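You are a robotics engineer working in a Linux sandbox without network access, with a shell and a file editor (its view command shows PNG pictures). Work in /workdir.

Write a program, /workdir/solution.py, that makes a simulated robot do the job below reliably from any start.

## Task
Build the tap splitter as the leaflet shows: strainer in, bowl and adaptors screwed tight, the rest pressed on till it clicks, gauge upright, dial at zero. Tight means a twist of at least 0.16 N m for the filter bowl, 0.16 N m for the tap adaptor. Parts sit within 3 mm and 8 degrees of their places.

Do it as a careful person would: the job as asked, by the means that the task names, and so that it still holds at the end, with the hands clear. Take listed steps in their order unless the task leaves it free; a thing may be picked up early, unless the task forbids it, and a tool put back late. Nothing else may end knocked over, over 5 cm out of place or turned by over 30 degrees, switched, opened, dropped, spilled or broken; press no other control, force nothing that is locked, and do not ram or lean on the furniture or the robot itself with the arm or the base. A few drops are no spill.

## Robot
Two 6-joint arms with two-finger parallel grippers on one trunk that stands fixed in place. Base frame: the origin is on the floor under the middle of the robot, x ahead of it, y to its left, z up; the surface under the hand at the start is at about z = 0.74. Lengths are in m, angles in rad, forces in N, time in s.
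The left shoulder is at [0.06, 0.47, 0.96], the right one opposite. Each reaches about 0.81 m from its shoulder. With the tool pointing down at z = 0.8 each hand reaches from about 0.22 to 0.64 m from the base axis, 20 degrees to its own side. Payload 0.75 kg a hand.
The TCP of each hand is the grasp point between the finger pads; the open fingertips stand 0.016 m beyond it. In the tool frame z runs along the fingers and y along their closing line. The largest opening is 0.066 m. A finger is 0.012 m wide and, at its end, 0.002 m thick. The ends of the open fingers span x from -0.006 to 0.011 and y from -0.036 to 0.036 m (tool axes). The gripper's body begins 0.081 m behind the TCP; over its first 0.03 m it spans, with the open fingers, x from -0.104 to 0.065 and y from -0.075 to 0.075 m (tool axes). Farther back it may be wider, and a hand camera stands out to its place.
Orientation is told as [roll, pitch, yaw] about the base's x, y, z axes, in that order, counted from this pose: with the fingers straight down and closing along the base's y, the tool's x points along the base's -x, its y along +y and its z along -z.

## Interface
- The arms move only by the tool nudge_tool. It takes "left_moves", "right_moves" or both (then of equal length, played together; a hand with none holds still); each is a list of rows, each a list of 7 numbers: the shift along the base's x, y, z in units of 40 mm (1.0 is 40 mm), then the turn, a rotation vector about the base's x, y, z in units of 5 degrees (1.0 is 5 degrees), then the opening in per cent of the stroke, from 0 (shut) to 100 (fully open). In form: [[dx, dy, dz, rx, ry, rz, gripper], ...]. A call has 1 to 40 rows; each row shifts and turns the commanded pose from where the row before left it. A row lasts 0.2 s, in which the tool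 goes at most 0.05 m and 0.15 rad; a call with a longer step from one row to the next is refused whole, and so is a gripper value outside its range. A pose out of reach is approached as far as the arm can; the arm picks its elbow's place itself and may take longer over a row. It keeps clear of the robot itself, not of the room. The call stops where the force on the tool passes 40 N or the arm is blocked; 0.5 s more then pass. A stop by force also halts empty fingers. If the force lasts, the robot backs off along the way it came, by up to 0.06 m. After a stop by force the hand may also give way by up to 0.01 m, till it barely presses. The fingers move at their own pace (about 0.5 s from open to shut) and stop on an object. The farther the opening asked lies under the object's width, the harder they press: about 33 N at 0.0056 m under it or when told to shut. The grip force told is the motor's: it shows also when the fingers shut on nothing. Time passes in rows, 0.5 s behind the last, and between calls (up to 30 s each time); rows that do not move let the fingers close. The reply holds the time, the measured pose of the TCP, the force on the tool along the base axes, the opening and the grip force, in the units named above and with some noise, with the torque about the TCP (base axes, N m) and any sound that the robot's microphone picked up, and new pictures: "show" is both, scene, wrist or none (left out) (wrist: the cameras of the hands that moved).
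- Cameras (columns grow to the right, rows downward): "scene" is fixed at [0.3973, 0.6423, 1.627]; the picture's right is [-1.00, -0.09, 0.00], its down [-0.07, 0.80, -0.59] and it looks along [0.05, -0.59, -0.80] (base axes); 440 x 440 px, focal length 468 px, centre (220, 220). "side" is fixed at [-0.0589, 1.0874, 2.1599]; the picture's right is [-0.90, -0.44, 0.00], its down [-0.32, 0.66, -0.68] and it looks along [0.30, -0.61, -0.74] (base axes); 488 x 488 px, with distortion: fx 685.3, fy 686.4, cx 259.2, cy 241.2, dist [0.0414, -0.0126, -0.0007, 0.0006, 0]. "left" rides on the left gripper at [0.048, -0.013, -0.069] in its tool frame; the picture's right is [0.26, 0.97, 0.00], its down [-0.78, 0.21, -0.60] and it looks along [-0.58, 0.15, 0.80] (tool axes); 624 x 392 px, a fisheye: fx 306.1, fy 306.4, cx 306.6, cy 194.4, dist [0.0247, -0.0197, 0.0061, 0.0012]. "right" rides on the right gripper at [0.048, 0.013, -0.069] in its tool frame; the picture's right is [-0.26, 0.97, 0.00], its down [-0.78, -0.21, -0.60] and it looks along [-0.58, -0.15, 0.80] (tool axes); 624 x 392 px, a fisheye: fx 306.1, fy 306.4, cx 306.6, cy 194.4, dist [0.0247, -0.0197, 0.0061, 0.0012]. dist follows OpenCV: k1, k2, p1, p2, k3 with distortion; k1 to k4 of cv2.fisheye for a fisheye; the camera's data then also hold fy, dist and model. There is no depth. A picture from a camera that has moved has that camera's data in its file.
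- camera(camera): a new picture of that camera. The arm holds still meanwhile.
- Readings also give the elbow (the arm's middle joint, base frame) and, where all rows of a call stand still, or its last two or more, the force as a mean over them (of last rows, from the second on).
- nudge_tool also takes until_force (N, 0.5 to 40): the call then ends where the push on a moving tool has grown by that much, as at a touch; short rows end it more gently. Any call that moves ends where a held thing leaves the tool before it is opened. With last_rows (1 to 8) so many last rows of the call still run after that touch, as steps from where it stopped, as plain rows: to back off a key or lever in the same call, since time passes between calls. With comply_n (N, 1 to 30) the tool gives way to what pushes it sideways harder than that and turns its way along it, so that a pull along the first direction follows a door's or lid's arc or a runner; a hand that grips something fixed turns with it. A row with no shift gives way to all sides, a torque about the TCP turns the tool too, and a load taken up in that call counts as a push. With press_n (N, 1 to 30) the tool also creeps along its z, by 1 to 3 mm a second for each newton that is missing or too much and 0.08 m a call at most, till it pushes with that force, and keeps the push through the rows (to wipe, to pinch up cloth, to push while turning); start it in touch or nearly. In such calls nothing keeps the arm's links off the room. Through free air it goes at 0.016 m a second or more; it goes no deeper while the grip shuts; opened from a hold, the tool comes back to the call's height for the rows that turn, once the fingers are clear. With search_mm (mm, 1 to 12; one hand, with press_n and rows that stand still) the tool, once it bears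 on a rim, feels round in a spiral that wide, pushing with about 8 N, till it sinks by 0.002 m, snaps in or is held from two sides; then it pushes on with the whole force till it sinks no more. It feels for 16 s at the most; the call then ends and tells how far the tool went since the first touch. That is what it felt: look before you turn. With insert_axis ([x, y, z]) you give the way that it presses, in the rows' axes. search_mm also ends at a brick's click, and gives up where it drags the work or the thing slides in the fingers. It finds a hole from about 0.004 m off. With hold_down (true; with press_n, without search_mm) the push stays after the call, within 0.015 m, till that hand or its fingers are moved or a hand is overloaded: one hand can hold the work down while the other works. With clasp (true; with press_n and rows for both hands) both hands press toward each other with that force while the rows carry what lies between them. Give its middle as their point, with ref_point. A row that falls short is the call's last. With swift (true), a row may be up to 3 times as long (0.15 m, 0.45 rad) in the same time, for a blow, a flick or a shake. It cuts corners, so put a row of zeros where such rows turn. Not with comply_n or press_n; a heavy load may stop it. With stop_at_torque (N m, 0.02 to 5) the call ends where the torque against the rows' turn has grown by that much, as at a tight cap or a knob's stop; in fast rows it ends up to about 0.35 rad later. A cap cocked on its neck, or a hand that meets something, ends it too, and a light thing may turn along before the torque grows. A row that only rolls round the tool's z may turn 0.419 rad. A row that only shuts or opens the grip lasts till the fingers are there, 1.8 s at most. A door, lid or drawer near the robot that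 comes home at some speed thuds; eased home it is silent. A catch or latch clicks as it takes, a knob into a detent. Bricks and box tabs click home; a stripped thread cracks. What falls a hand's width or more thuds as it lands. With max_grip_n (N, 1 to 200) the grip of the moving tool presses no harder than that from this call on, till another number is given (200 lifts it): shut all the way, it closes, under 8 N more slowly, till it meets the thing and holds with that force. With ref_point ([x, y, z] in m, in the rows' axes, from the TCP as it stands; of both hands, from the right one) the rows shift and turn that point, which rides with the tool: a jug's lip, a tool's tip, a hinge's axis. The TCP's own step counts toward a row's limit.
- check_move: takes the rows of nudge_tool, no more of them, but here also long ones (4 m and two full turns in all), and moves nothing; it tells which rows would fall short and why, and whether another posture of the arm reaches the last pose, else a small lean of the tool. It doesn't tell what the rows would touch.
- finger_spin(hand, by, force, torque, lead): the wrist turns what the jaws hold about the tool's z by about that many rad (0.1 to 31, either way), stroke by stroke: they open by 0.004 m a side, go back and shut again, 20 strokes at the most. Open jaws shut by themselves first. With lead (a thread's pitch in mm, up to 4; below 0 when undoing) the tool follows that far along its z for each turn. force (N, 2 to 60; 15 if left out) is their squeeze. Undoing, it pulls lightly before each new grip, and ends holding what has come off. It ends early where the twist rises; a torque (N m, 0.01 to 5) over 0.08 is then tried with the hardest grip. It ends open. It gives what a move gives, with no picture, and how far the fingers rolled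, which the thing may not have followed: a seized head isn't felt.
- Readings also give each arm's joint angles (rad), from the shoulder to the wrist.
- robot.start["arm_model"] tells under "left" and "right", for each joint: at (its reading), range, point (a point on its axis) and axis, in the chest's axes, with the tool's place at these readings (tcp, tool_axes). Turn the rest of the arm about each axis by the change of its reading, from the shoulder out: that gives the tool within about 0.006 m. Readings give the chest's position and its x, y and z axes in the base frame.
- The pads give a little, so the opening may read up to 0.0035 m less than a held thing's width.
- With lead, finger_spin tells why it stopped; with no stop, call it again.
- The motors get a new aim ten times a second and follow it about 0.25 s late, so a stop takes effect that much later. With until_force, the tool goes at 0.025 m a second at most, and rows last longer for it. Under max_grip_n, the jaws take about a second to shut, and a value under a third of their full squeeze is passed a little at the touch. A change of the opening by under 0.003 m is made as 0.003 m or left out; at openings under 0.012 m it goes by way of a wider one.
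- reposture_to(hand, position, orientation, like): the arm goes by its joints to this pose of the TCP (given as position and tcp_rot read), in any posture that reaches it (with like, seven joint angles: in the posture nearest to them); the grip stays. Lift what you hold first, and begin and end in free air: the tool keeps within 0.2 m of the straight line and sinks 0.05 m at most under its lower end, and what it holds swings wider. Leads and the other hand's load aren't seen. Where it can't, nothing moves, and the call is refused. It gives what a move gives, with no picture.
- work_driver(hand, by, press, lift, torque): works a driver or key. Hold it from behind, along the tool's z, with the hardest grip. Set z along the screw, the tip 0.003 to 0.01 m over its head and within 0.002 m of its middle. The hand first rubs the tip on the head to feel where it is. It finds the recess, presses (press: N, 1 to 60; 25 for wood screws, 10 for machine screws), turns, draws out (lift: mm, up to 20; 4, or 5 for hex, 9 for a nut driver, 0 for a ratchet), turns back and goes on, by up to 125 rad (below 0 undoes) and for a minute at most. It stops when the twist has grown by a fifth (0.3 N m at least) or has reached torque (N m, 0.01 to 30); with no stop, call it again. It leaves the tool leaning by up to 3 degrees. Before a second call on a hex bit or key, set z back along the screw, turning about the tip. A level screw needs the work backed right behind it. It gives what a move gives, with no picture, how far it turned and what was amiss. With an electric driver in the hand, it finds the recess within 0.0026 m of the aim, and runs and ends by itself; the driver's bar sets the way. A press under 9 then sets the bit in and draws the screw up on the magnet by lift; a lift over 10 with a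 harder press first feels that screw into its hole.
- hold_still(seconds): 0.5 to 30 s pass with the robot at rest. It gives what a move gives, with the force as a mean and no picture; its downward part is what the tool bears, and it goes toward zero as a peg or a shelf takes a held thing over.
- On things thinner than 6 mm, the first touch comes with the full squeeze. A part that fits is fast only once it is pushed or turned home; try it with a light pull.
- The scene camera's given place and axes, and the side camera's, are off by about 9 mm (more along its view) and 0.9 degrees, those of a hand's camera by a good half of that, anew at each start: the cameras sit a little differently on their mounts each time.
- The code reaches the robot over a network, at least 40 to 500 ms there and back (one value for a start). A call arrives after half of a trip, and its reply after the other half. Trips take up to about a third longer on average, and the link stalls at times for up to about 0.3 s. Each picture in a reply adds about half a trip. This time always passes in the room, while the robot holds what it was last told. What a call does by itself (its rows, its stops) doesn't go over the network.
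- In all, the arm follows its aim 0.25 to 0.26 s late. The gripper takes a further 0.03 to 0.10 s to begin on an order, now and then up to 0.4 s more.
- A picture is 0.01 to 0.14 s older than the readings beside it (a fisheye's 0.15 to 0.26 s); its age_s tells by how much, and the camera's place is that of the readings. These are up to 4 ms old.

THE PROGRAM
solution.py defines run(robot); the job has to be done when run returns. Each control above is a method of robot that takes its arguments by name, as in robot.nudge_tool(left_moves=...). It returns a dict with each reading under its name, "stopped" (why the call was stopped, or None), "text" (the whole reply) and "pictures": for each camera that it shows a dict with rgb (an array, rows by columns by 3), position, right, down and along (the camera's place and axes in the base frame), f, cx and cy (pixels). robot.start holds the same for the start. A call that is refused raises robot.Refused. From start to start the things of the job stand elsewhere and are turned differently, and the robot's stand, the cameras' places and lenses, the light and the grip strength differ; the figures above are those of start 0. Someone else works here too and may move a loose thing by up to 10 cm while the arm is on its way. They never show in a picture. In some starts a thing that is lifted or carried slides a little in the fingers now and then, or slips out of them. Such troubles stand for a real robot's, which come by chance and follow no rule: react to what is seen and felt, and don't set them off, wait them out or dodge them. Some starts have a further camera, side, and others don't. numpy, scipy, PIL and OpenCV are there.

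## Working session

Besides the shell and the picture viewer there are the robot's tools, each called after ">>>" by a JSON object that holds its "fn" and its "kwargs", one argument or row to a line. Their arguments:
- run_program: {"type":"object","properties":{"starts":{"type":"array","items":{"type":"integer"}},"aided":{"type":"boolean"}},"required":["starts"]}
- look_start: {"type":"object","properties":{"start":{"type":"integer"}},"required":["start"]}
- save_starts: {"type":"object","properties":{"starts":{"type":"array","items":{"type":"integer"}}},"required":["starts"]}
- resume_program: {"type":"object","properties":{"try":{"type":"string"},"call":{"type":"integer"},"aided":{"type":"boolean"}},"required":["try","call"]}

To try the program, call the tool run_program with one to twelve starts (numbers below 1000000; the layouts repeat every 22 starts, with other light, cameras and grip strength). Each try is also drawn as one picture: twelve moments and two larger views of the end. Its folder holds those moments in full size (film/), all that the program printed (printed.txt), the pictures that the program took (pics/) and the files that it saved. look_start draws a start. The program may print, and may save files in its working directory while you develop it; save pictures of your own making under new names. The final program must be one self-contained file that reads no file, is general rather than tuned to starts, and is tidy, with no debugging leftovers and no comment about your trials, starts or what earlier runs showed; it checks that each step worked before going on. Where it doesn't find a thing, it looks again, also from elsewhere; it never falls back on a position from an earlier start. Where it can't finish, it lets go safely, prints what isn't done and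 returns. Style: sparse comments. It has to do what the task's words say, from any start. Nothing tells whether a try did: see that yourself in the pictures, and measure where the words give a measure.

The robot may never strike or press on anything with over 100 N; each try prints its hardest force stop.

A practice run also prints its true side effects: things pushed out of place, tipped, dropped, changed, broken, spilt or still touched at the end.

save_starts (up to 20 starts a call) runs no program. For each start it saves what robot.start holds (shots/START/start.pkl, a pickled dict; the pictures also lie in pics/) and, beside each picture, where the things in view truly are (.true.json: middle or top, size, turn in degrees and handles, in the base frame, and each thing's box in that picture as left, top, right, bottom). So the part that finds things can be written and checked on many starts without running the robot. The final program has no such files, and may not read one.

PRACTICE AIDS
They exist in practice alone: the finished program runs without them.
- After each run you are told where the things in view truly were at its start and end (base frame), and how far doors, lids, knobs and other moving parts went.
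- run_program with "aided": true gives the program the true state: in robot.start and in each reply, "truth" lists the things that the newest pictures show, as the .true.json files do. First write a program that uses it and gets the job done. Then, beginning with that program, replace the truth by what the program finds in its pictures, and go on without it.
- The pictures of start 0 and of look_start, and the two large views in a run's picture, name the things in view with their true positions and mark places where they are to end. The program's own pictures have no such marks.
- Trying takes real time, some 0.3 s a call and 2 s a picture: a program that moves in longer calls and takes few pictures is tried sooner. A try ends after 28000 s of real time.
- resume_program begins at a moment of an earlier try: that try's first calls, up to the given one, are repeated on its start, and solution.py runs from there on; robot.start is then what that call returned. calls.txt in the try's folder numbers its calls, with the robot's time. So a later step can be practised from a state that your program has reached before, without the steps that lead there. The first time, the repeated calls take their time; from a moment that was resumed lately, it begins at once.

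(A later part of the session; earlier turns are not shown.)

```bash
cd /workdir; sed -n 860,1260p solution.py
```

```text
        red = red + (np.clip(rgb[..., 0] - rgb[..., 1] + 0.04, 0, 0.2) * seen).sum(1)
    return at @ spin(2, turns[ndimage.gaussian_filter1d(red, 2, mode='wrap').argmax()])


def refit(kind, at, pictures, backdrops, scene, reaches):
    """A lying part fitted to the pictures, with its score."""
    shape = SHAPES[kind]
    spread = ON_TABLE if apply(at, shape.corners)[:, 2].min() < TABLE + 0.008 else ON_BOARD
    if kind not in KEYED and abs(at[2, 2]) > 0.9:
        spread = spread[:5] + [1e-4]
    at, _, met = fit(shape, at, pictures, scene, spread, reaches)
    if kind == 'gauge' and at[2, 2] > 0.99:
        at, _, met = fit(shape, needle_turned(at, pictures), pictures, scene, spread[:5] + [0.03], (2, 2))
    return Part(kind, at, judge(shape, at, pictures, backdrops) * met ** 0.5)


def examine(kind, spot, pictures, backdrops, scene):
    """The part of this kind that best explains what the pictures show at a spot of the table."""
    shape, poses = SHAPES[kind], []
    sign = Z * SIGN_PLACES[kind] * MM if kind in SIGN_PLACES else shape.middle
    for rest in RESTS[kind]:
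        rest = shifted(rest, -apply(rest, sign) * [1, 1, 0])
        period = KEYED.get(kind, 0) if abs(rest[2, 2]) > 0.99 else 2 * np.pi
        poses += [pose(spot - Z * TABLE) @ spin(2, a) @ rest
                  for a in np.arange(0, period + 1e-3 * (not period), 22.5 * DEG)]
    return max((refit(kind, at, pictures, backdrops, scene, (5, 3, 2))
                for at in scan(shape, poses, pictures, backdrops, 0.018, 10)[:3]), key=lambda p: p.score)


def search(wanted, pictures, scene):
    """Finds the wanted kinds (with repeats) on the scene's first two things, the table and the board."""
    backdrops = [p.backdrop(scene) for p in pictures]
    axes = np.arange(0.18, 0.86, 0.004), np.arange(-0.72, 0.72, 0.004), TABLE
    grid = np.stack(np.meshgrid(*axes, indexing='ij'), -1)[:, :, 0]
    sky = np.array([0.5, 0, 100])
    rays = unit(grid.reshape(-1, 3) - sky)
    heights = sky[2] + rays[:, 2] * cast(scene[:2], sky, rays)[0]
    grid[..., 2] = ndimage.percentile_filter(heights.reshape(grid.shape[:2]), 30, 9)
    candidates = []
    for kind in sorted(set(wanted)):
        heat = 0
        for colour, height in SIGNS[kind]:
            points = grid + Z * height * MM
            votes, seen = map(np.array, zip(*[p.votes(points, colour, b) for p, b in zip(pictures, backdrops)]))
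            share = votes.sum(0) / (seen.sum(0) + 1)
            heat = np.maximum(heat, ndimage.gaussian_filter(share, 1.3) - ndimage.gaussian_filter(share, 8))
        peaks = np.argwhere((heat == ndimage.maximum_filter(heat, 11)) & (heat > 0.1))
        for i, j in sorted(peaks, key=lambda p: -heat[tuple(p)])[:wanted.count(kind)
                                                                 + (6 if kind == 'strainer' else 3)]:
            views = seen[:, max(i - 3, 0):i + 4, max(j - 3, 0):j + 4].mean((1, 2)) ** 2
            views /= [norm(p.eye - grid[i, j]) for p in pictures]
            chosen = [k for k in np.argsort(-views)[:3] if views[k] > 0]
            if chosen:
                candidates.append(examine(kind, grid[i, j], [pictures[k] for k in chosen],
                                          [backdrops[k] for k in chosen], scene))
    found = []
    for part in sorted(candidates, key=lambda p: -p.score):
        if (part.score > 0.25 and sum(p.kind == part.kind for p in found) < wanted.count(part.kind)
                and all(norm(p.middle - part.middle) > 0.025 for p in found)):
            found.append(part)
    return found


# ---------------------------------------------------------------- grasps and routes

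# Heights and widths (mm) at which each kind can be gripped.
GRIPS = dict(strainer=[(44, 19.4), (33, 19)], bowl=[(44, 42), (30, 42)], adaptor=[(9, 32.8)],
             handle=[(12, 17.8), (12, 43.6)],
             dial=[(12, 41.8)], gauge=[(22.5, 44.2)], connector=[(37, 27.6), (15, 29.8)],
             sprinkler=[(45, 46.2), (16, 29.8)],
             nozzle=[(40, 26), (15, 29.8)])
PAD = np.array([3.6, 0, 8]) * MM
SLACK, APPROACH = 0.016, 0.05
WALL, TRUNK = 0.85, (0.18, 0.835)
SPOTS = ([(0.33, y) for y in (0, 0.07, -0.07, 0.16, -0.16, 0.26, -0.26)]
         + [(x, s * y) for s in (1, -1)
            for x, y in ((0.34, 0.37), (0.43, 0.33), (0.44, 0.45), (0.53, 0.4), (0.52, 0.53))])


@functools.lru_cache()
def grasps(kind):
    """Tool poses in a part's axes, in groups that its symmetry makes alike, and the width that each group grips.

    Each comes with an eased pose, for standing the part up from a tilt that it will right by itself."""
    shape, period = SHAPES[kind], KEYED.get(kind)
    alike, found = spin(2, np.arange(0, 2 * np.pi - 1e-6, period or 15 * DEG)), []
    holds = itertools.product(GRIPS[kind], np.arange(0, period or 0.1, 15 * DEG))
    for (height, width), turn in zip(GRIPS[kind], (0, np.pi / 2)) if kind == 'handle' else holds:
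        for pitch in np.arange(-135, 136, 7.5) * DEG:
            ease = np.sign(pitch) * np.clip(abs(pitch) - 40 * DEG, 0, (6 if shape.middle[2] > 0.022 else 18) * DEG)
            grasp, eased = (spin(2, turn) @ pose(Z * (height * MM + rise)) @ spin(1, a) @ pose(r=DOWN) @ pose(-PAD)
                            for a, rise in ((pitch, 0), (pitch - ease, 0.014 * np.sin(abs(ease)))))
            if shape.distance(apply(grasp, np.r_[finger_points(width * MM), BODY]), 0.01).min() > -1.2 * MM:
                found.append((alike @ grasp, alike @ eased, width * MM))
    return [np.array(column) for column in zip(*found)]


def roomy(width):
    return min(width + SLACK, STROKE)


def squared(kind, hold):
    """The hold that closing fingers make of this one: the part's axis, and a handle's wings, square to them."""
    closing = hold[1, :3] * [1, 1, 0]
    if kind == 'handle':
        closing[abs(closing[:2]).argmin()] = 0
    return pose(PAD, rot(swing(hold[:3, :3] @ closing, Y))) @ pose(-PAD) @ hold


def forearm(arm, q):
    elbow = arm.base @ spin(2, q[:, 0]) @ spin(1, q[:, 1]) @ pose((0.06, 0, 0.3)) @ spin(1, q[:, 2])
    return elbow[:, None, :3, 3] + np.linspace(0.06, 0.3, 7)[:, None] * elbow[:, None, :3, 2]


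def clearance(arm, q, opening, scene, load=None, within=0.03):
    """For rows of joint angles: how near the arm comes to the table, to the robot itself or to anything in the scene."""
    q = np.reshape(q, (-1, 6))
    tools, fingers = arm.tool(q), finger_points(opening)
    carried = [] if load is None else [apply(load[1], load[0].corners[::2])]
    own = np.concatenate([fingers, BODY * [1, -arm.side, 1]] + carried)
    points = np.concatenate([np.einsum('nij,mj->nmi', tools[:, :3, :3], own) + tools[:, None, :3, 3], forearm(arm, q)],
                            1)
    padding = np.zeros(points.shape[1])
    padding[len(fingers):len(fingers) + len(BODY)], padding[len(own):] = 0.002, 0.04
    x, y, z = np.moveaxis(points, -1, 0)
    gaps = np.min([z - TABLE + 0.003, WALL - x, np.maximum(x - TRUNK[0], z - TRUNK[1]),
                   np.maximum(np.hypot(x - 0.06, abs(y) - 0.47) - 0.1, z - 1.02)], 0)
    for shape, at in scene:
        gaps = np.minimum(gaps, shape.distance(apply(inv(at), points.reshape(-1, 3)),
                                               within + 0.04).reshape(gaps.shape))
    return np.minimum((gaps - padding).min(1), within)


def route(arm, goal, scene, load=None):
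    """Joint angles to pass on the way to the goal, with as little lift as keeps the arm well clear."""
    start, opening = arm.planned, max(arm.opening, arm.grip / 100 * STROKE)
    lifts = [np.array([0, -a, b, 0, a - b, 0]) for a, b in ((0.08, 0), (0.16, 0), (0.3, 0.1), (0.5, 0.3), (0.7, 0.45))]
    ways = ([[goal]] + [[start + lift, goal + lift, goal] for lift in lifts]
            + [[start + lifts[2], mirrored(PARKED, arm), goal + lifts[2], goal]])
    ends = clearance(arm, [start, goal], opening, scene, load)
    best = (-np.inf, None)
    for way in ways:
        way = [np.clip(q, LOWEST, HIGHEST) for q in way[:-1]] + [goal]
        path = np.concatenate([np.linspace(a, b, int(abs(b - a).max() / 0.06) + 3) for a, b in zip([start] + way, way)])
        places = arm.tool(path)[:, :3, 3]
        needed = np.minimum(0.025, np.minimum(ends[0] + 0.2 * norm(places - places[0], axis=1),
                                              ends[1] + 0.2 * norm(places - places[-1], axis=1)))
        spare = (clearance(arm, path, opening, scene, load) - needed).min()
        if spare > -0.003:
            return way
        best = max(best, (spare, way), key=lambda b: b[0])
    return best[1]


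def straight(arm, start, goal, step=0.012):
    move = between(start, goal)
    count = int(max(norm(move[:3]) / step, norm(move[3:]) / 0.12)) + 1
    return list(arm.solve(np.array([moved(start, move * (k + 1) / count) for k in range(count)])))


def withdrawn(tool, distance=APPROACH):
    """The tool drawn back from a grasp, between straight up and along its fingers."""
    return shifted(tool, distance * unit(Z - tool[:3, 2]))


Move = collections.namedtuple('Move', 'arm grasp tool place opening final')
SCREWED = dict(bowl=2.7 * MM, adaptor=1.8 * MM)


def free_spots(scene):
    points = np.c_[SPOTS, np.full(len(SPOTS), TABLE + 0.01)]
    return points[np.min([shape.distance(apply(inv(at), points), 0.1) for shape, at in scene], 0) > 0.055] * [1, 1, 0]


def strain(q):
    """Grows as the elbow straightens, where its friction reads as a large force."""
    return (0.25 / np.maximum(q[..., 2] - 0.45, 0.01)) ** 2


class Planner:
    """Finds the cheapest chain of grasps and set-downs that brings a part to its seat."""

    def __init__(self, arms, part, seat, scene, staged, whim):
        self.arms, self.part, self.scene = arms, part, scene
        self.grasps, self.eased, self.widths = grasps(part.kind)
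        self.places = np.array([seat, part.pose] + (self.stages() if staged else []))
        self.standing = (self.places[:, 2, 2] > 0.99) & (np.arange(len(self.places)) > 1)
        self.costs = np.stack([self.rough(arm) for arm in arms], 1)
        self.checked = np.isinf(self.costs)
        random = np.random.default_rng(whim)
        noise = random.random(self.costs.shape[:3]) + random.random((len(self.places), 2, 1))
        self.costs += min(whim, 4) * noise[..., None] / 2

    def stages(self):
        kind, places = self.part.kind, []
        for rest in RESTS[kind]:
            tilt = angle(rest[:3, 2], Z)
            if tilt < 0.1 or 1.2 < tilt < 2.1 and angle(self.part.pose[:3, 2], Z) > 0.5:
                turns = np.arange(0, 2 * np.pi if tilt > 0.1 else KEYED.get(kind, 0.1), 30 * DEG)
                places += [pose(spot) @ spin(2, turn) @ rest for spot in free_spots(self.scene) for turn in turns]
        return places

    def tool(self, place, group, member):
        grasp = np.where(self.standing[place, None, None], self.eased[group, member], self.grasps[group, member])
        return self.places[place] @ grasp

    def rough(self, arm):
        """Costs by place, group of grasps and member, from reach and lean alone."""
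        down, eased = (-np.einsum('pj,gmj->pgm', self.places[:, 2, :3], g[..., :3, 2])
                       for g in (self.grasps, self.eased))
        down, ease = np.where(self.standing[:, None, None], eased, down), self.standing[:, None, None] * (eased - down)
        sideways = abs(np.einsum('pj,gmj->pgm', self.places[:, 2, :3], self.grasps[..., :3, 1]))
        chosen = np.nonzero((down > np.cos(61 * DEG)) & (sideways < 0.55))
        tools = self.tool(*chosen)
        q = arm.solve(tools)
        room = np.minimum(leeway(q), leeway(arm.solve(pose(Z * APPROACH) @ tools)) + 0.02)
        lean = np.arccos(np.minimum(down[chosen], 1)) / (45 * DEG)
        costs = np.full(down.shape, np.inf)
        costs[chosen] = np.where(room > 0.03, 0.04 / np.maximum(room, 0.03) + 3 * sideways[chosen] + 4 * ease[chosen]
                                 + np.where(chosen[0] == 0, 3 * lean + 8 * lean ** 3 + 2 * strain(q), lean ** 2),
                                 np.inf)
        return costs

    def check(self, place, side, groups):
        """Adds the nearness to other things to the costs of the cheapest grasps of these groups at a place."""
        arm, costs = self.arms[side], np.where(self.checked[place, side], np.inf,
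                                               self.costs[place, side] + groups[:, None])
        for node in np.argsort(costs, None)[:6]:
            group, member = np.unravel_index(node, costs.shape)
            if costs[group, member] < np.inf:
                tool = self.tool(place, group, member)
                tools = [tool, withdrawn(tool, 0.02), withdrawn(tool)]
                if place == 0 and self.part.kind in SCREWED:
                    tools += [self.places[0] @ spin(2, -a * DEG) @ self.grasps[group, member] for a in (25, 50, 75)]
                q = arm.solve(np.array(tools))
                gap = clearance(arm, q, roomy(self.widths[group]), self.scene).min() if leeway(q).min() > 0.01 else 0
                if place == 0:
                    gap = min(gap, clearance(arm, q[0], self.widths[group], self.scene)[0] + 0.001)
                self.costs[place, side, group, member] += (0.004 / gap) ** 2 if gap > 0.002 else np.inf
                self.checked[place, side, group, member] = True

    def solve(self, steps):
        """The cost and the moves of the best chain of at most so many grasps."""
        for _ in range(2000):
            costs = self.costs.min(3)
            holding, lying = [costs[0]], []
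            for _ in range(steps - 1):
                lying.append((costs + holding[-1]).min((1, 2)) + 5)
                lying[-1][:2] = np.inf
                holding.append((costs + lying[-1][:, None, None]).min(0))
            totals = np.array(holding) + costs[1]
            if totals.min() == np.inf:
                break
            left, side, group = np.unravel_index(totals.argmin(), totals.shape)
            moves, place, sure = [], 1, True
            for left in range(left, -1, -1):
                goal = (costs[:, side, group] + lying[left - 1]).argmin() if left else 0
                first, last = self.costs[[place, goal], side, group].argmin(1)
                for here, there, member in ((place, goal, first), (goal, place, last)):
                    if not self.checked[here, side, group, member]:
                        self.check(here, side, costs[there, side] - 10 * (np.arange(len(self.widths)) == group) * MM)
                        sure = False
                moves.append(Move(self.arms[side], self.grasps[group, first], self.tool(goal, group, last),
                                  self.places[goal],
                                  roomy(self.widths[group]), goal == 0))
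                if left:
                    place = goal
                    side, group = np.unravel_index((costs[goal] + holding[left - 1]).argmin(), costs.shape[1:])
            if sure:
                return totals.min(), moves
        return np.inf, []


def plan(arms, part, seat, scene, whim=0):
    """The cost and the moves that bring the part to its seat. A whim varies the choice."""
    direct = Planner(arms, part, seat, scene, False, whim).solve(1)
    return direct if direct[0] < 8 else Planner(arms, part, seat, scene, True, whim).solve(4)


def pinches(kind):
    """Where fingertips can take a part at all: a point, a closing line (None for any across the axis) and a width."""
    if kind == 'handle':
        return [((0, 0, 13), Y, 17.8), ((0, 0, 15), X, 43.6)] + [((x, 0, z), Y, 5.5) for x in (-16, 16)
                                                                 for z in (14, 18)]
    more = dict(bowl=[(8, 43.4)], adaptor=[(34, 15.4)], dial=[(14, 41.8)], gauge=[(25, 44.2)],
                connector=[(7, 29.8), (64, 17)],
                sprinkler=[(7, 29.8)], nozzle=[(7, 29.8), (55, 21)], strainer=[(6, 19.4)])
    return [((0, 0, height), None, width) for height, width in GRIPS[kind] + more[kind]]


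def snatch(arms, part, scene, whim=0):
    """The cost and the move of the best fingertip grasp on a part that no proper grasp reaches."""
    random, best = np.random.default_rng(whim), (np.inf, [])
    for arm, (point, line, width) in itertools.product(arms, pinches(part.kind)):
        turns, opening = Rotation.random(60000, random).as_matrix(), min(width * MM + 0.011, STROKE)
        for spread in (0.1, 0.06, 0.03, 0):
            tools = pose(apply(part.pose, np.multiply(point, MM))) @ np.tile(np.eye(4), (len(turns), 1, 1))
            tools[:, :3, :3] = turns
            tools = tools @ pose(-PAD - Z * 0.003)
            closing, q = turns[:, :, 1] @ part.pose[:3, :3], arm.solve(tools)
            skew = np.arcsin(np.minimum(abs(closing[:, 2]) if line is None else norm(np.cross(closing, line), axis=1),
                                        1))
            skew *= 4 if line is X else 1
            costs = (4 * (skew / 0.5) ** 2 + 3 * turns[:, 2, 1] ** 2 + (1 + turns[:, 2, 2]) ** 2
                     + np.minimum(strain(q), 6) / 2
                     + 0.01 / np.maximum(leeway(q), 1e-3))
            some = np.flatnonzero((skew < 40 * DEG) & (turns[:, 2, 2] < -0.3) & (leeway(q) > 0.005))[:300]
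            if not len(some):
                break
            backs = arm.solve(np.array([withdrawn(tools[i], 0.025) for i in some]))
            gaps = np.min([clearance(arm, q[some], opening, scene), clearance(arm, backs, opening, scene),
                           3 * clearance(arm, q[some], opening, [(part.shape, part.pose)], within=0.01)], 0)
            costs = (costs[some] + 0.008 / np.maximum(gaps, 1e-3) - 1e3 * np.minimum(gaps - 1e-3, 0)
                     + 50 * (leeway(backs) < 0))
            if costs.min() < min(best[0], 22) and gaps[costs.argmin()] > MM:
                best = costs.min(), [Move(arm, inv(part.pose) @ tools[some[costs.argmin()]], None, None,
                                          opening, False)]
            leaders = np.resize(turns[some][np.argsort(costs)[:8]], (300, 3, 3))
            turns = Rotation.from_rotvec(random.normal(0, spread, (300, 3))).as_matrix() @ leaders
    return best


def lay_down(arm, part, hold, opening, scene):
    """A move that puts the held part on a free spot: upright if the grasp allows, else in another rest or as it hangs."""
    shape, now = part.shape, arm.tool() @ hold
    hanging = pose(r=now[:3, :3]) @ pose(-shape.middle)
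    hanging = shifted(hanging, Z * (TABLE + 0.004 - apply(hanging, shape.corners)[:, 2].min()))
    lays = [(hanging, 9)]
    for rest in RESTS[part.kind]:
        rolls = [0] if abs(rest[2, 2]) > 0.99 else np.arange(0, 2 * np.pi, np.pi if part.kind == 'handle' else 30 * DEG)
        lays += [(rest @ spin(2, roll), 2 * angle(rest[:3, 2], Z)) for roll in rolls]
    turns = spin(2, np.arange(0, 360, 20) * DEG)
    places = np.concatenate([pose(spot) @ turns @ lay for lay, _ in lays for spot in free_spots(scene)])
    tools = places @ inv(hold)
    q = arm.solve(tools)
    room = np.minimum(leeway(q), leeway(arm.solve(pose(Z * APPROACH) @ tools)))
    costs = (np.repeat([cost for _, cost in lays], len(places) // len(lays)) + 4 * (1 + tools[:, 2, 2]) ** 2 + strain(q)
             + 0.04 / np.maximum(room, 1e-4) + 4 * norm(places[:, :2, 3] - now[:2, 3], axis=1))
    for lift, some in itertools.product((0, 0.004, 0.012), np.array_split(np.argsort(costs)[:600], 12)):
        q = arm.solve(pose(Z * lift) @ tools[some])
        good = some[(room[some] > 0.02) & (clearance(arm, q, opening, scene) > 0.003)]
        if len(good):
            return Move(arm, inv(hold), shifted(tools[good[0]], Z * lift), places[good[0]], opening, False)
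    raise Mishap('there is no place to put the %s down' % part.kind)


# ---------------------------------------------------------------- handling

Step = collections.namedtuple('Step', 'kind seat rim')
# Kind, place on the board, height (mm) of the foot when home, and how much higher it stands on the seat's rim.
STEPS = [Step(kind, pose(np.r_[place, height] * MM), rim * MM) for kind, place, height, rim in (
    [('strainer', FILTER, 50, 12), ('bowl', FILTER, 52, 12.3)] + [('adaptor', o, 50.5, 11.5) for o in OUTLETS]
    + [('handle', v, 49.5, 8.5) for v in VALVES] + [('gauge', POST, 56.5, 10), ('dial', TIMER, 54.8, 9.5)]
    + [(kind, o, 69, 21) for kind, o in zip(('connector', 'sprinkler', 'nozzle'), OUTLETS)])]
FIRM, SLID = [6e-4, 1e-3, 5e-4, 0.006, 0.006, 0.03], [0.005, 1e-3, 0.005, 0.04, 0.2, 0.1]
# The score that a true fit of each kind gets, and the shares of it at which a part counts as held, seen or surely seen.
SCORES = dict(strainer=0.33, bowl=0.45, adaptor=0.5, handle=0.5, dial=0.62, gauge=0.66, connector=0.35,
              sprinkler=0.62, nozzle=0.35)
HELD, SEEN, SURE = 0.45, 0.58, 0.8
THREAD = 6 * np.pi


class Handler(Bench):
    """Finds, picks up and sets down parts. One arm works at a time; hold is the held part's pose in its tool's axes."""

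    def __init__(self, robot):
        super().__init__(robot)
        self.leaflet, self.parts, self.arm, self.held, self.hold = None, [], None, None, None
        self.stale, self.random = False, np.random.default_rng(0)

    def scene(self, *left_out):
        return ([(BOARD, self.board), (LEAFLET, self.leaflet)]
                + [(p.shape, p.pose) for p in self.parts if p not in left_out and p is not self.held])

    def loose(self, kind):
        return [p for p in self.parts if p.kind == kind and not p.mounted]

    def take_stock(self):
        self.calibrate_fingers()
        pictures = self.survey()
        views, scene = [pictures[i] for i in (0, 4, 7, 11)], [GROUND, (BOARD, self.board)]
        backdrops = [p.backdrop(scene) for p in views]
        poses = [pose((0.68, self.board[1, 3], TABLE), rot(Z * a * DEG)) for a in range(-120, -59, 10)]
        at = scan(LEAFLET, poses, views, backdrops, 0.15, 21, 50)[0]
        at = scan(LEAFLET, [at @ spin(2, a * DEG) for a in range(-6, 7, 3)], views, backdrops, 0.02, 9, 60)[0]
        self.leaflet = fit(LEAFLET, at, views, scene, [0.03, 0.03, 1e-4, 1e-4, 1e-4, 0.1], (12, 6, 3))[0]
        self.update(pictures)
        if len(self.parts) < len(STEPS):
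            self.look_round()

    def update(self, pictures):
        """Finds all loose parts anew; one that these pictures miss keeps its last place."""
        before = [p for p in self.parts if not p.mounted]
        self.parts = [p for p in self.parts if p.mounted]
        wanted = list((collections.Counter(COUNTS) - collections.Counter(p.kind for p in self.parts)).elements())
        self.parts, self.stale = self.parts + search(wanted, pictures, [GROUND] + self.scene()), False
        for part in before:
            missed = len(self.loose(part.kind)) < wanted.count(part.kind)
            if missed and all(norm(p.middle - part.middle) > 0.03 for p in self.parts):
                self.parts.append(part)
```

```bash
cd /workdir; sed -n 1260,1650p solution.py
```

```text
    def look_round(self):
        """Surveys the table again, from places that differ each time."""
        pictures = []
        for arm in sorted(self.arms, key=lambda a: a is not self.arm):
            self.use(arm)
            arm.grip = 100
            for view in SURVEY + [(0.33, 0.42, 0.98, 0, 0), (0.4, 0.02, 1.0, -90, 0)]:
                views = view + self.random.uniform(-1, 1, (20, 5)) * [0.04, 0.04, 0.02, 50, 15]
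                q = np.array([lookout(arm, *v) for v in views])
                q = q[(leeway(q) > 0.1) & (q[:, 2] > 0.8) & (clearance(arm, q, STROKE, self.scene()) > 0.025)]
                if len(q):
                    self.go(arm.tool(q[0]))
                    pictures.append(self.shoot(arm))
        self.update(pictures)

    def use(self, arm):
        """Makes this arm the working one, once the other is out of the way."""
        if self.arm is not arm:
            if self.arm:
                self.go(self.arm.tool(mirrored(PARKED, self.arm)))
            if arm:
                arm.begin(mirrored(PARKED, arm))
        self.arm = arm

    def lose(self, part):
        self.parts.remove(part)
        self.stale = True

    def check_hold(self):
        if self.held and self.arm.opening < 1.5 * MM:
            part, self.held = self.held, None
            self.lose(part)
            raise Mishap('the %s left the fingers' % part.kind)

    def go(self, tool):
        arm, load = self.arm, self.held and (self.held.shape, self.hold)
        for pace in (1, 0.5, 0.3):
            arm.trim = np.zeros(6)
            way = route(arm, arm.solve(tool), self.scene(), load)
            arrived = arm.follow(way + way[-1:], pace)
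            self.check_hold()
            if arrived and arm.unsure:
                lead = arm.lead
                arm.begin(way[-1] + lead)
                if not arm.unsure:
                    arm.planned, arm.lead = way[-1], lead
            if arrived:
                return
        raise Mishap('the way is blocked')

    def glide(self, goal, pace=0.3):
        arm = self.arm
        for _ in range(3):
            way = straight(arm, arm.tool(arm.planned), goal)
            arrived = arm.follow(way + way[-1:], pace)
            self.check_hold()
            if arrived or goal[2, 3] < arm.tool()[2, 3]:
                break

    def clasp(self, opening, **options):
        self.arm.grip = float(np.clip(100 * opening / STROKE, 0, 100))
        for _ in range(2):
            if self.arm.follow([self.arm.planned] * 2, **options):
                break

    def let_go(self, opening):
        self.held = None
        self.clasp(opening)
        self.glide(withdrawn(self.arm.tool(self.arm.planned)), 0.4)

    def relocate(self, part):
        """Looks at a lying part and fits it anew. Tells whether it lies about as it was thought to."""
        picture, scene = self.shoot(self.arm), [GROUND] + self.scene(part)
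        seen = refit(part.kind, part.pose, [picture], [picture.backdrop(scene)], scene, (10, 5, 3, 2))
        if seen.score < SURE * SCORES[part.kind]:
            others = [p for p in search([part.kind], [picture], scene) if p.score > seen.score + 0.08]
            seen = (others + [seen])[0]
        if seen.score < SEEN * SCORES[part.kind]:
            self.lose(part)
            return False
        change, part.pose = between(part.pose, seen.pose), seen.pose
        return norm(change[:3]) < 0.008 and norm(change[3:]) < 12 * DEG

    def look_at_hold(self):
        """Finds from a new picture how the part sits in the fingers. Gives the picture, if the part shows in it."""
        part, picture, scene = self.held, self.shoot(self.arm), [GROUND] + self.scene()
        backdrops, axes = [picture.backdrop(scene)], picture.tool[:3, :3]

        def fitted(at, spread, reaches, bonus=0.0):
            at, _, met = fit(part.shape, at, [picture], scene, spread, reaches, axes)
            return judge(part.shape, at, [picture], backdrops) * met ** 0.5 / SCORES[part.kind] + bonus, at

        at = picture.tool @ self.hold
        fits = [fitted(at, FIRM, (8, 4, 2, 2), 0.08), fitted(at, SLID, (16, 8, 4, 2, 2))]
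        if max(f[0] for f in fits) < SURE + 0.08:
            shifts = np.array([(x, 0, z) for x in range(-12, 13, 3) for z in range(-12, 19, 3)]) * MM @ axes.T
            swung = [picture.tool @ pose(PAD) @ spin(1, b) @ spin(0, a) @ pose(-PAD) @ self.hold
                     for a in np.arange(-1, 2) * 20 * DEG for b in np.arange(-4, 5) * 15 * DEG]
            likely = sweep(part.shape, swung, shifts, [picture], backdrops, 30)[:4]
            fits += [fitted(at, SLID, (12, 6, 3, 2), -0.08) for at in likely]
        score, at = max(fits, key=lambda f: f[0])
        self.check_hold()
        if score > HELD:
            self.hold = inv(picture.tool) @ at
            return picture

    def pick(self, part, move):
        """Looks at the part from near by and takes it, unless it lies otherwise than planned for."""
        self.use(move.arm)
        arm = move.arm
        arm.grip = 100 * move.opening / STROKE
        self.go(withdrawn(part.pose @ move.grasp))
        if not self.relocate(part):
            return False
        tool = part.pose @ move.grasp
        near = withdrawn(tool, 0.03)
        arm.settle(near, unit(tool[:3, 3] - near[:3, 3]), 1.5 * MM)
        self.glide(tool)
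        if norm(between(tool, arm.tool())[:3]) > 0.007:
            raise Mishap('the fingers met something on the way to the ' + part.kind)
        if move.tool is None:
            self.clasp(0, max_grip_n=6)
        self.clasp(0, max_grip_n=16 if part.kind == 'strainer' else 200)
        self.held, self.hold = part, inv(arm.tool()) @ part.pose
        self.hold = squared(part.kind, shifted(self.hold, -Y * apply(self.hold @ move.grasp, PAD)[1]))
        self.check_hold()
        self.glide(shifted(tool, Z * APPROACH) if move.tool is not None else withdrawn(tool), 0.5)
        self.look_at_hold()
        return True

    def feasible(self, tool, opening):
        q = self.arm.solve(np.array([tool, withdrawn(tool, 0.02), shifted(tool, Z * 0.035)]))
        return leeway(q).min() > 0 and clearance(self.arm, q, opening - 0.3 * SLACK, self.scene()).min() > 0.5 * MM

    def set_down(self, move=None):
        """Puts the held part on the table, as the move says if it still can, and lets go."""
        arm, part = self.arm, self.held
        opening = move.opening if move else roomy(arm.opening)
        tool = None if not move or move.tool is None else move.tool @ inv(move.grasp) @ inv(self.hold)
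        if tool is None or not self.feasible(tool, opening):
            move = lay_down(arm, part, self.hold, opening, self.scene())
            tool = move.tool
        self.go(shifted(tool, Z * APPROACH))
        hold = self.hold
        if self.look_at_hold() and norm(between(hold, self.hold)[3:]) > 8 * DEG:
            raise Mishap('the %s slid in the fingers' % part.kind)
        rise = TABLE - apply(tool @ self.hold, part.shape.corners)[:, 2].min()
        tool = shifted(tool, Z * max(rise, 0.002 - clearance(arm, arm.solve(tool), opening, [])[0]))
        arm.settle(shifted(tool, Z * 0.015), tolerance=2.5 * MM)
        self.glide(shifted(tool, -Z * 0.002), 0.15)
        at = arm.tool() @ self.hold
        part.pose = pose(at[:3, 3], rot(swing(at[:3, 2], move.place[:3, 2])) @ at[:3, :3])
        part.pose[2, 3] = move.place[2, 3]
        self.let_go(opening)
        self.relocate(part)


# ---------------------------------------------------------------- the job

class Builder(Handler):
    def board_in(self, picture, part, at):
        """The board's pose as a picture shows it, with the part at this pose in front of it."""
        scene = [GROUND, (part.shape, at)] + self.scene(part)[1:]
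        return fit(BOARD, self.board, [picture], scene, [0.001] * 3 + [0.003] * 3, (6, 3, 2))[0]

    def align(self, move, step):
        """Brings the held part just over its seat. Gives the tool's pose for the part being home."""
        arm, part, above = self.arm, self.held, Z * (step.rim + 0.009)
        tool = move.tool @ inv(move.grasp) @ inv(self.hold)
        if not self.feasible(tool, move.opening):
            raise Mishap('the %s sits too far off in the fingers' % part.kind)
        self.go(shifted(tool, Z * (step.rim + 0.028)))
        for look in range(4):
            picture = self.look_at_hold()
            if not picture:
                raise Mishap('the %s does not show in the fingers' % part.kind)
            seat = pose((self.board_in(picture, part, picture.tool @ self.hold) @ step.seat)[:3, 3], self.board[:3, :3])
            turn = inv(seat) @ picture.tool @ self.hold
            turn, period = heading(turn[:2, 0] + turn[1::-1, 1] * [1, -1]), KEYED.get(part.kind, 1e-6)
            tool = seat @ spin(2, np.round(turn / period) * period) @ inv(self.hold)
            if not self.feasible(tool, move.opening):
                raise Mishap('the %s sits too far off in the fingers' % part.kind)
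            miss = between(seat, pose((picture.tool @ self.hold)[:3, 3], seat[:3, :3]))
            if look and norm(miss[:2]) < 1.6 * MM and norm(between(tool, picture.tool)[3:]) < 2.5 * DEG:
                break
            arm.settle(shifted(tool, above), tolerance=(0.7 if part.kind in KEYED else 1) * MM)
        return tool

    def height(self, tool):
        return self.arm.tool()[2, 3] - tool[2, 3]

    def enter(self, move, step):
        """Gets the held part past its seat's rim. Gives the tool's pose for the part being home."""
        arm = self.arm
        for attempt in range(4):
            tool = self.align(move, step)
            self.glide(shifted(tool, Z * max(step.rim - 0.0075, 0.002)), 0.15)
            if attempt and self.height(tool) > step.rim - 0.0022:
                arm.seek(6 if step.kind == 'strainer' else 9)
                self.check_hold()
            if self.height(tool) < step.rim - 0.0022:
                return tool
            self.glide(shifted(tool, Z * (step.rim + 0.02)))
        raise Mishap('the %s does not find its seat' % step.kind)

    def press(self, tool, step):
        """Pushes the held part down till it clicks, with one fresh start; the strainer only has to reach the bottom."""
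        for force in (6, 8, 8) if step.kind == 'strainer' else (10, 13, 17, 21, 25, 29, 32, 35, 2, 2, 16, 26, 33, 36):
            if self.arm.clicked or step.kind == 'strainer' and self.height(tool) < 0.0015:
                break
            self.arm.push(force, tool)
            self.check_hold()

    def stroke_plan(self, part):
        """The grasp and the angles of the longest clockwise stroke that the arm can make with the part on its seat."""
        height, width = GRIPS[part.kind][0]
        turns, best = -np.arange(0, 720, 7.5) * DEG, (0, None, None)
        for lean in np.arange(-45, 46, 5) * DEG:
            grasp = pose(Z * height * MM) @ spin(1, lean) @ pose(r=DOWN) @ pose(-PAD)
            q = self.arm.solve(part.pose @ spin(2, turns) @ grasp)
            good = (leeway(q) > 0.04) & (q[:, 2] > 0.75) & np.r_[True, abs(np.diff(q[:, 5])) < 1]
            if good.any():
                good[good] = clearance(self.arm, q[good], roomy(width * MM), self.scene(part)) > 0.004
            for run in ndimage.find_objects(ndimage.label(good)[0]):
                best = max(best, ((len(turns[run]) - 1) * (1 - abs(lean)), grasp, turns[run]), key=lambda b: b[0])
        if not best[0]:
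            raise Mishap('there is no room to turn the ' + part.kind)
        return best[1:]

    def twist(self, part, grasp, turns, pace):
        """Turns the held part along its thread. Gives how many steps it went and whether it stalled."""
        arm, pitch, done = self.arm, SCREWED[part.kind] / (2 * np.pi), 0
        way = np.array([arm.solve(part.pose @ pose(Z * pitch * (a - turns[0])) @ spin(2, a) @ grasp) for a in turns])
        for _ in range(5):
            arrived = arm.follow(way[min(done + 1, len(way) - 1):], pace, -Z * 3, stop_at_torque=0.32)
            before, done = done, np.argmin(norm(way - arm.joints, axis=1))
            stalled = 'torque' in str(arm.reply['stopped']) and done - before < 2 and pace < 0.3
            if stalled or arrived:
                break
            pace = 0.2
        part.pose = part.pose @ pose(Z * pitch * (turns[done] - turns[0]))
        part.turned += turns[0] - turns[done]
        return done, stalled

    def screw(self, part, step):
        """Turns a part home, stroke by stroke, till it stalls or the fingers slip. Tells whether it is tight."""
        arm, width = self.arm, GRIPS[part.kind][0][1] * MM
        grasp, turns = self.stroke_plan(part)
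        start = part.pose @ spin(2, turns[0]) @ grasp
        arm.grip = 100 * roomy(width) / STROKE
        self.go(withdrawn(start))
        way, torques, stalls, tight = straight(arm, withdrawn(start), start), [], 0, False
        while part.turned < 2 * THREAD and stalls < 4:
            arm.settle(part.pose @ spin(2, turns[0]) @ grasp, route=way, tolerance=2 * MM)
            self.clasp(0, max_grip_n=200)
            if abs(arm.opening - width) > 0.006:
                break
            done, stalled = self.twist(part, grasp, turns, 1.0 if part.turned + np.ptp(turns) < 0.9 * THREAD else 0.45)
            part.pose[2, 3] = max(part.pose[2, 3], (self.board @ step.seat)[2, 3])
            torques, stalls = torques + [arm.wrench[5]], stalls + stalled
            slipped = min(torques[-2:]) > np.median(torques[:3]) + 0.2
            tight = part.turned > 0.9 * THREAD and (stalled or slipped)
            if tight:
                arm.push(0)
                break
            self.clasp(roomy(width))
            way = [arm.solve(part.pose @ spin(2, a) @ grasp) for a in turns[done::-1]]
        self.let_go(roomy(width))
        return tight

    def start_thread(self, tool):
        """Turns the held part on as far as the present grasp allows."""
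        arm, part, turns = self.arm, self.held, -np.arange(0, 200, 7.5) * DEG
        arm.push(8, tool)
        part.pose, part.turned = shifted(tool @ self.hold, Z * self.height(tool)), 0.0
        q = arm.solve(part.pose @ spin(2, turns) @ inv(self.hold))
        good = (leeway(q) > 0) & np.r_[True, abs(np.diff(q[:, 5])) < 1]
        good &= clearance(arm, q, roomy(arm.opening), self.scene()) > 0.001
        self.twist(part, inv(self.hold), turns[:max(2, np.cumprod(good).sum())], 0.7)

    def inspect(self, part, step):
        """Looks at a part on its seat. Tells whether it sits as it should."""
        picture, scene = self.shoot(self.arm), [GROUND] + self.scene(part)
        seen = refit(part.kind, part.pose, [picture], [picture.backdrop(scene)], scene, (12, 6, 3, 2))
        off = between(step.seat, inv(self.board_in(picture, part, seen.pose)) @ seen.pose)
        off[5] = wrap(off[5], KEYED.get(part.kind, 1e-6))
        in_place = norm(off[:2]) < 0.006 and abs(off[2]) < 0.007 and abs(off[5]) < 8 * DEG
        return in_place and seen.score > SEEN * SCORES[part.kind]

    def install(self, move, step):
        """Puts the held part on its seat and lets go. It counts as mounted once it has clicked or taken its thread."""
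        arm, part = self.arm, self.held
        arm.clicked = False
        tool = self.enter(move, step)
        if part.kind in SCREWED:
            self.start_thread(tool)
            part.mounted = True
        else:
            self.press(tool, step)
            part.pose = shifted(tool @ self.hold, Z * (0 if arm.clicked else self.height(tool)))
            arm.push(0)
        self.let_go(move.opening)
        part.mounted |= arm.clicked or part.kind == 'strainer'

    def next_move(self, step, whim):
        """The loose part that is best brought to this step's seat, and its first move."""
        seat = self.board @ step.seat
        parts = [p for p in self.loose(step.kind) if norm(p.middle[:2] - seat[:2, 3]) < 0.04] or self.loose(step.kind)
        plans = [(*plan(self.arms, part, seat, self.scene(part), whim), part) for part in parts]
        if not any(moves for _, moves, _ in plans):
            plans = [(*snatch(self.arms, part, self.scene(part), whim), part) for part in parts]
        _, moves, part = min(plans, key=lambda p: p[0], default=(0, [], None))
        return part, moves[0] if moves else None

    def recover(self, trouble):
        """Frees the working hand: puts down what it holds, and draws back."""
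        for _ in range(4):
            print('Trouble:', trouble)
            try:
                if self.arm and self.held:
                    self.glide(shifted(self.arm.tool(), Z * 0.03))
                    self.set_down()
                elif self.arm:
                    self.let_go(max(self.arm.opening + 0.4 * SLACK, 0.026))
                return
            except TROUBLES as further:
                trouble = further

    def fetch_ahead(self):
        """Brings out the parts that could not be taken when their turn comes, while the board is still bare."""
        fitted, awkward = [], []
        for step in STEPS:
            seat = self.board @ step.seat
            for part in [p for p in self.loose(step.kind) if p not in [f[0] for f in fitted]][:1]:
                scene = self.scene(part, *(f[0] for f in fitted)) + [(f[0].shape, f[1]) for f in fitted]
                if not plan(self.arms, part, seat, scene)[1]:
                    awkward.append((part, seat))
                fitted.append((part, seat))
        for part, seat in awkward:
            for _ in range(3):
                moves = part in self.parts and (plan(self.arms, part, seat, self.scene(part))[1]
                                                or snatch(self.arms, part, self.scene(part))[1])
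                try:
                    if not moves or self.pick(part, moves[0]) and not self.set_down():
                        break
                except TROUBLES as trouble:
                    self.recover(trouble)

    def mount(self, step):
        """Tells whether the step could be done."""
        part, setbacks = None, 0
        for _ in range(24):
            try:
                if part and part.mounted:
                    if (part.kind not in SCREWED or self.screw(part, step)) and self.inspect(part, step):
                        return True
                    part.mounted, self.stale = False, True
                    raise Mishap('the %s is not home' % part.kind)
                if self.stale:
                    self.look_round()
                part, move = self.next_move(step, setbacks)
                if not move:
                    self.stale = True
                    raise Mishap('no %s is in sight and in reach' % step.kind)
                if self.pick(part, move):
                    if move.final:
                        self.install(move, step)
                    else:
                        self.set_down(move)
            except TROUBLES as trouble:
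                self.recover(trouble)
                setbacks += 1
                if setbacks > 8:
                    break
        return False


def run(robot):
    builder, left = Builder(robot), list(STEPS)
    try:
        builder.take_stock()
        builder.fetch_ahead()
        while left and builder.mount(left[0]):
            left.pop(0)
        builder.use(None)
    except TROUBLES as trouble:
        builder.recover(trouble)
    print('Not done: ' + ', '.join(step.kind for step in left) if left else 'The tap splitter is built.')
```

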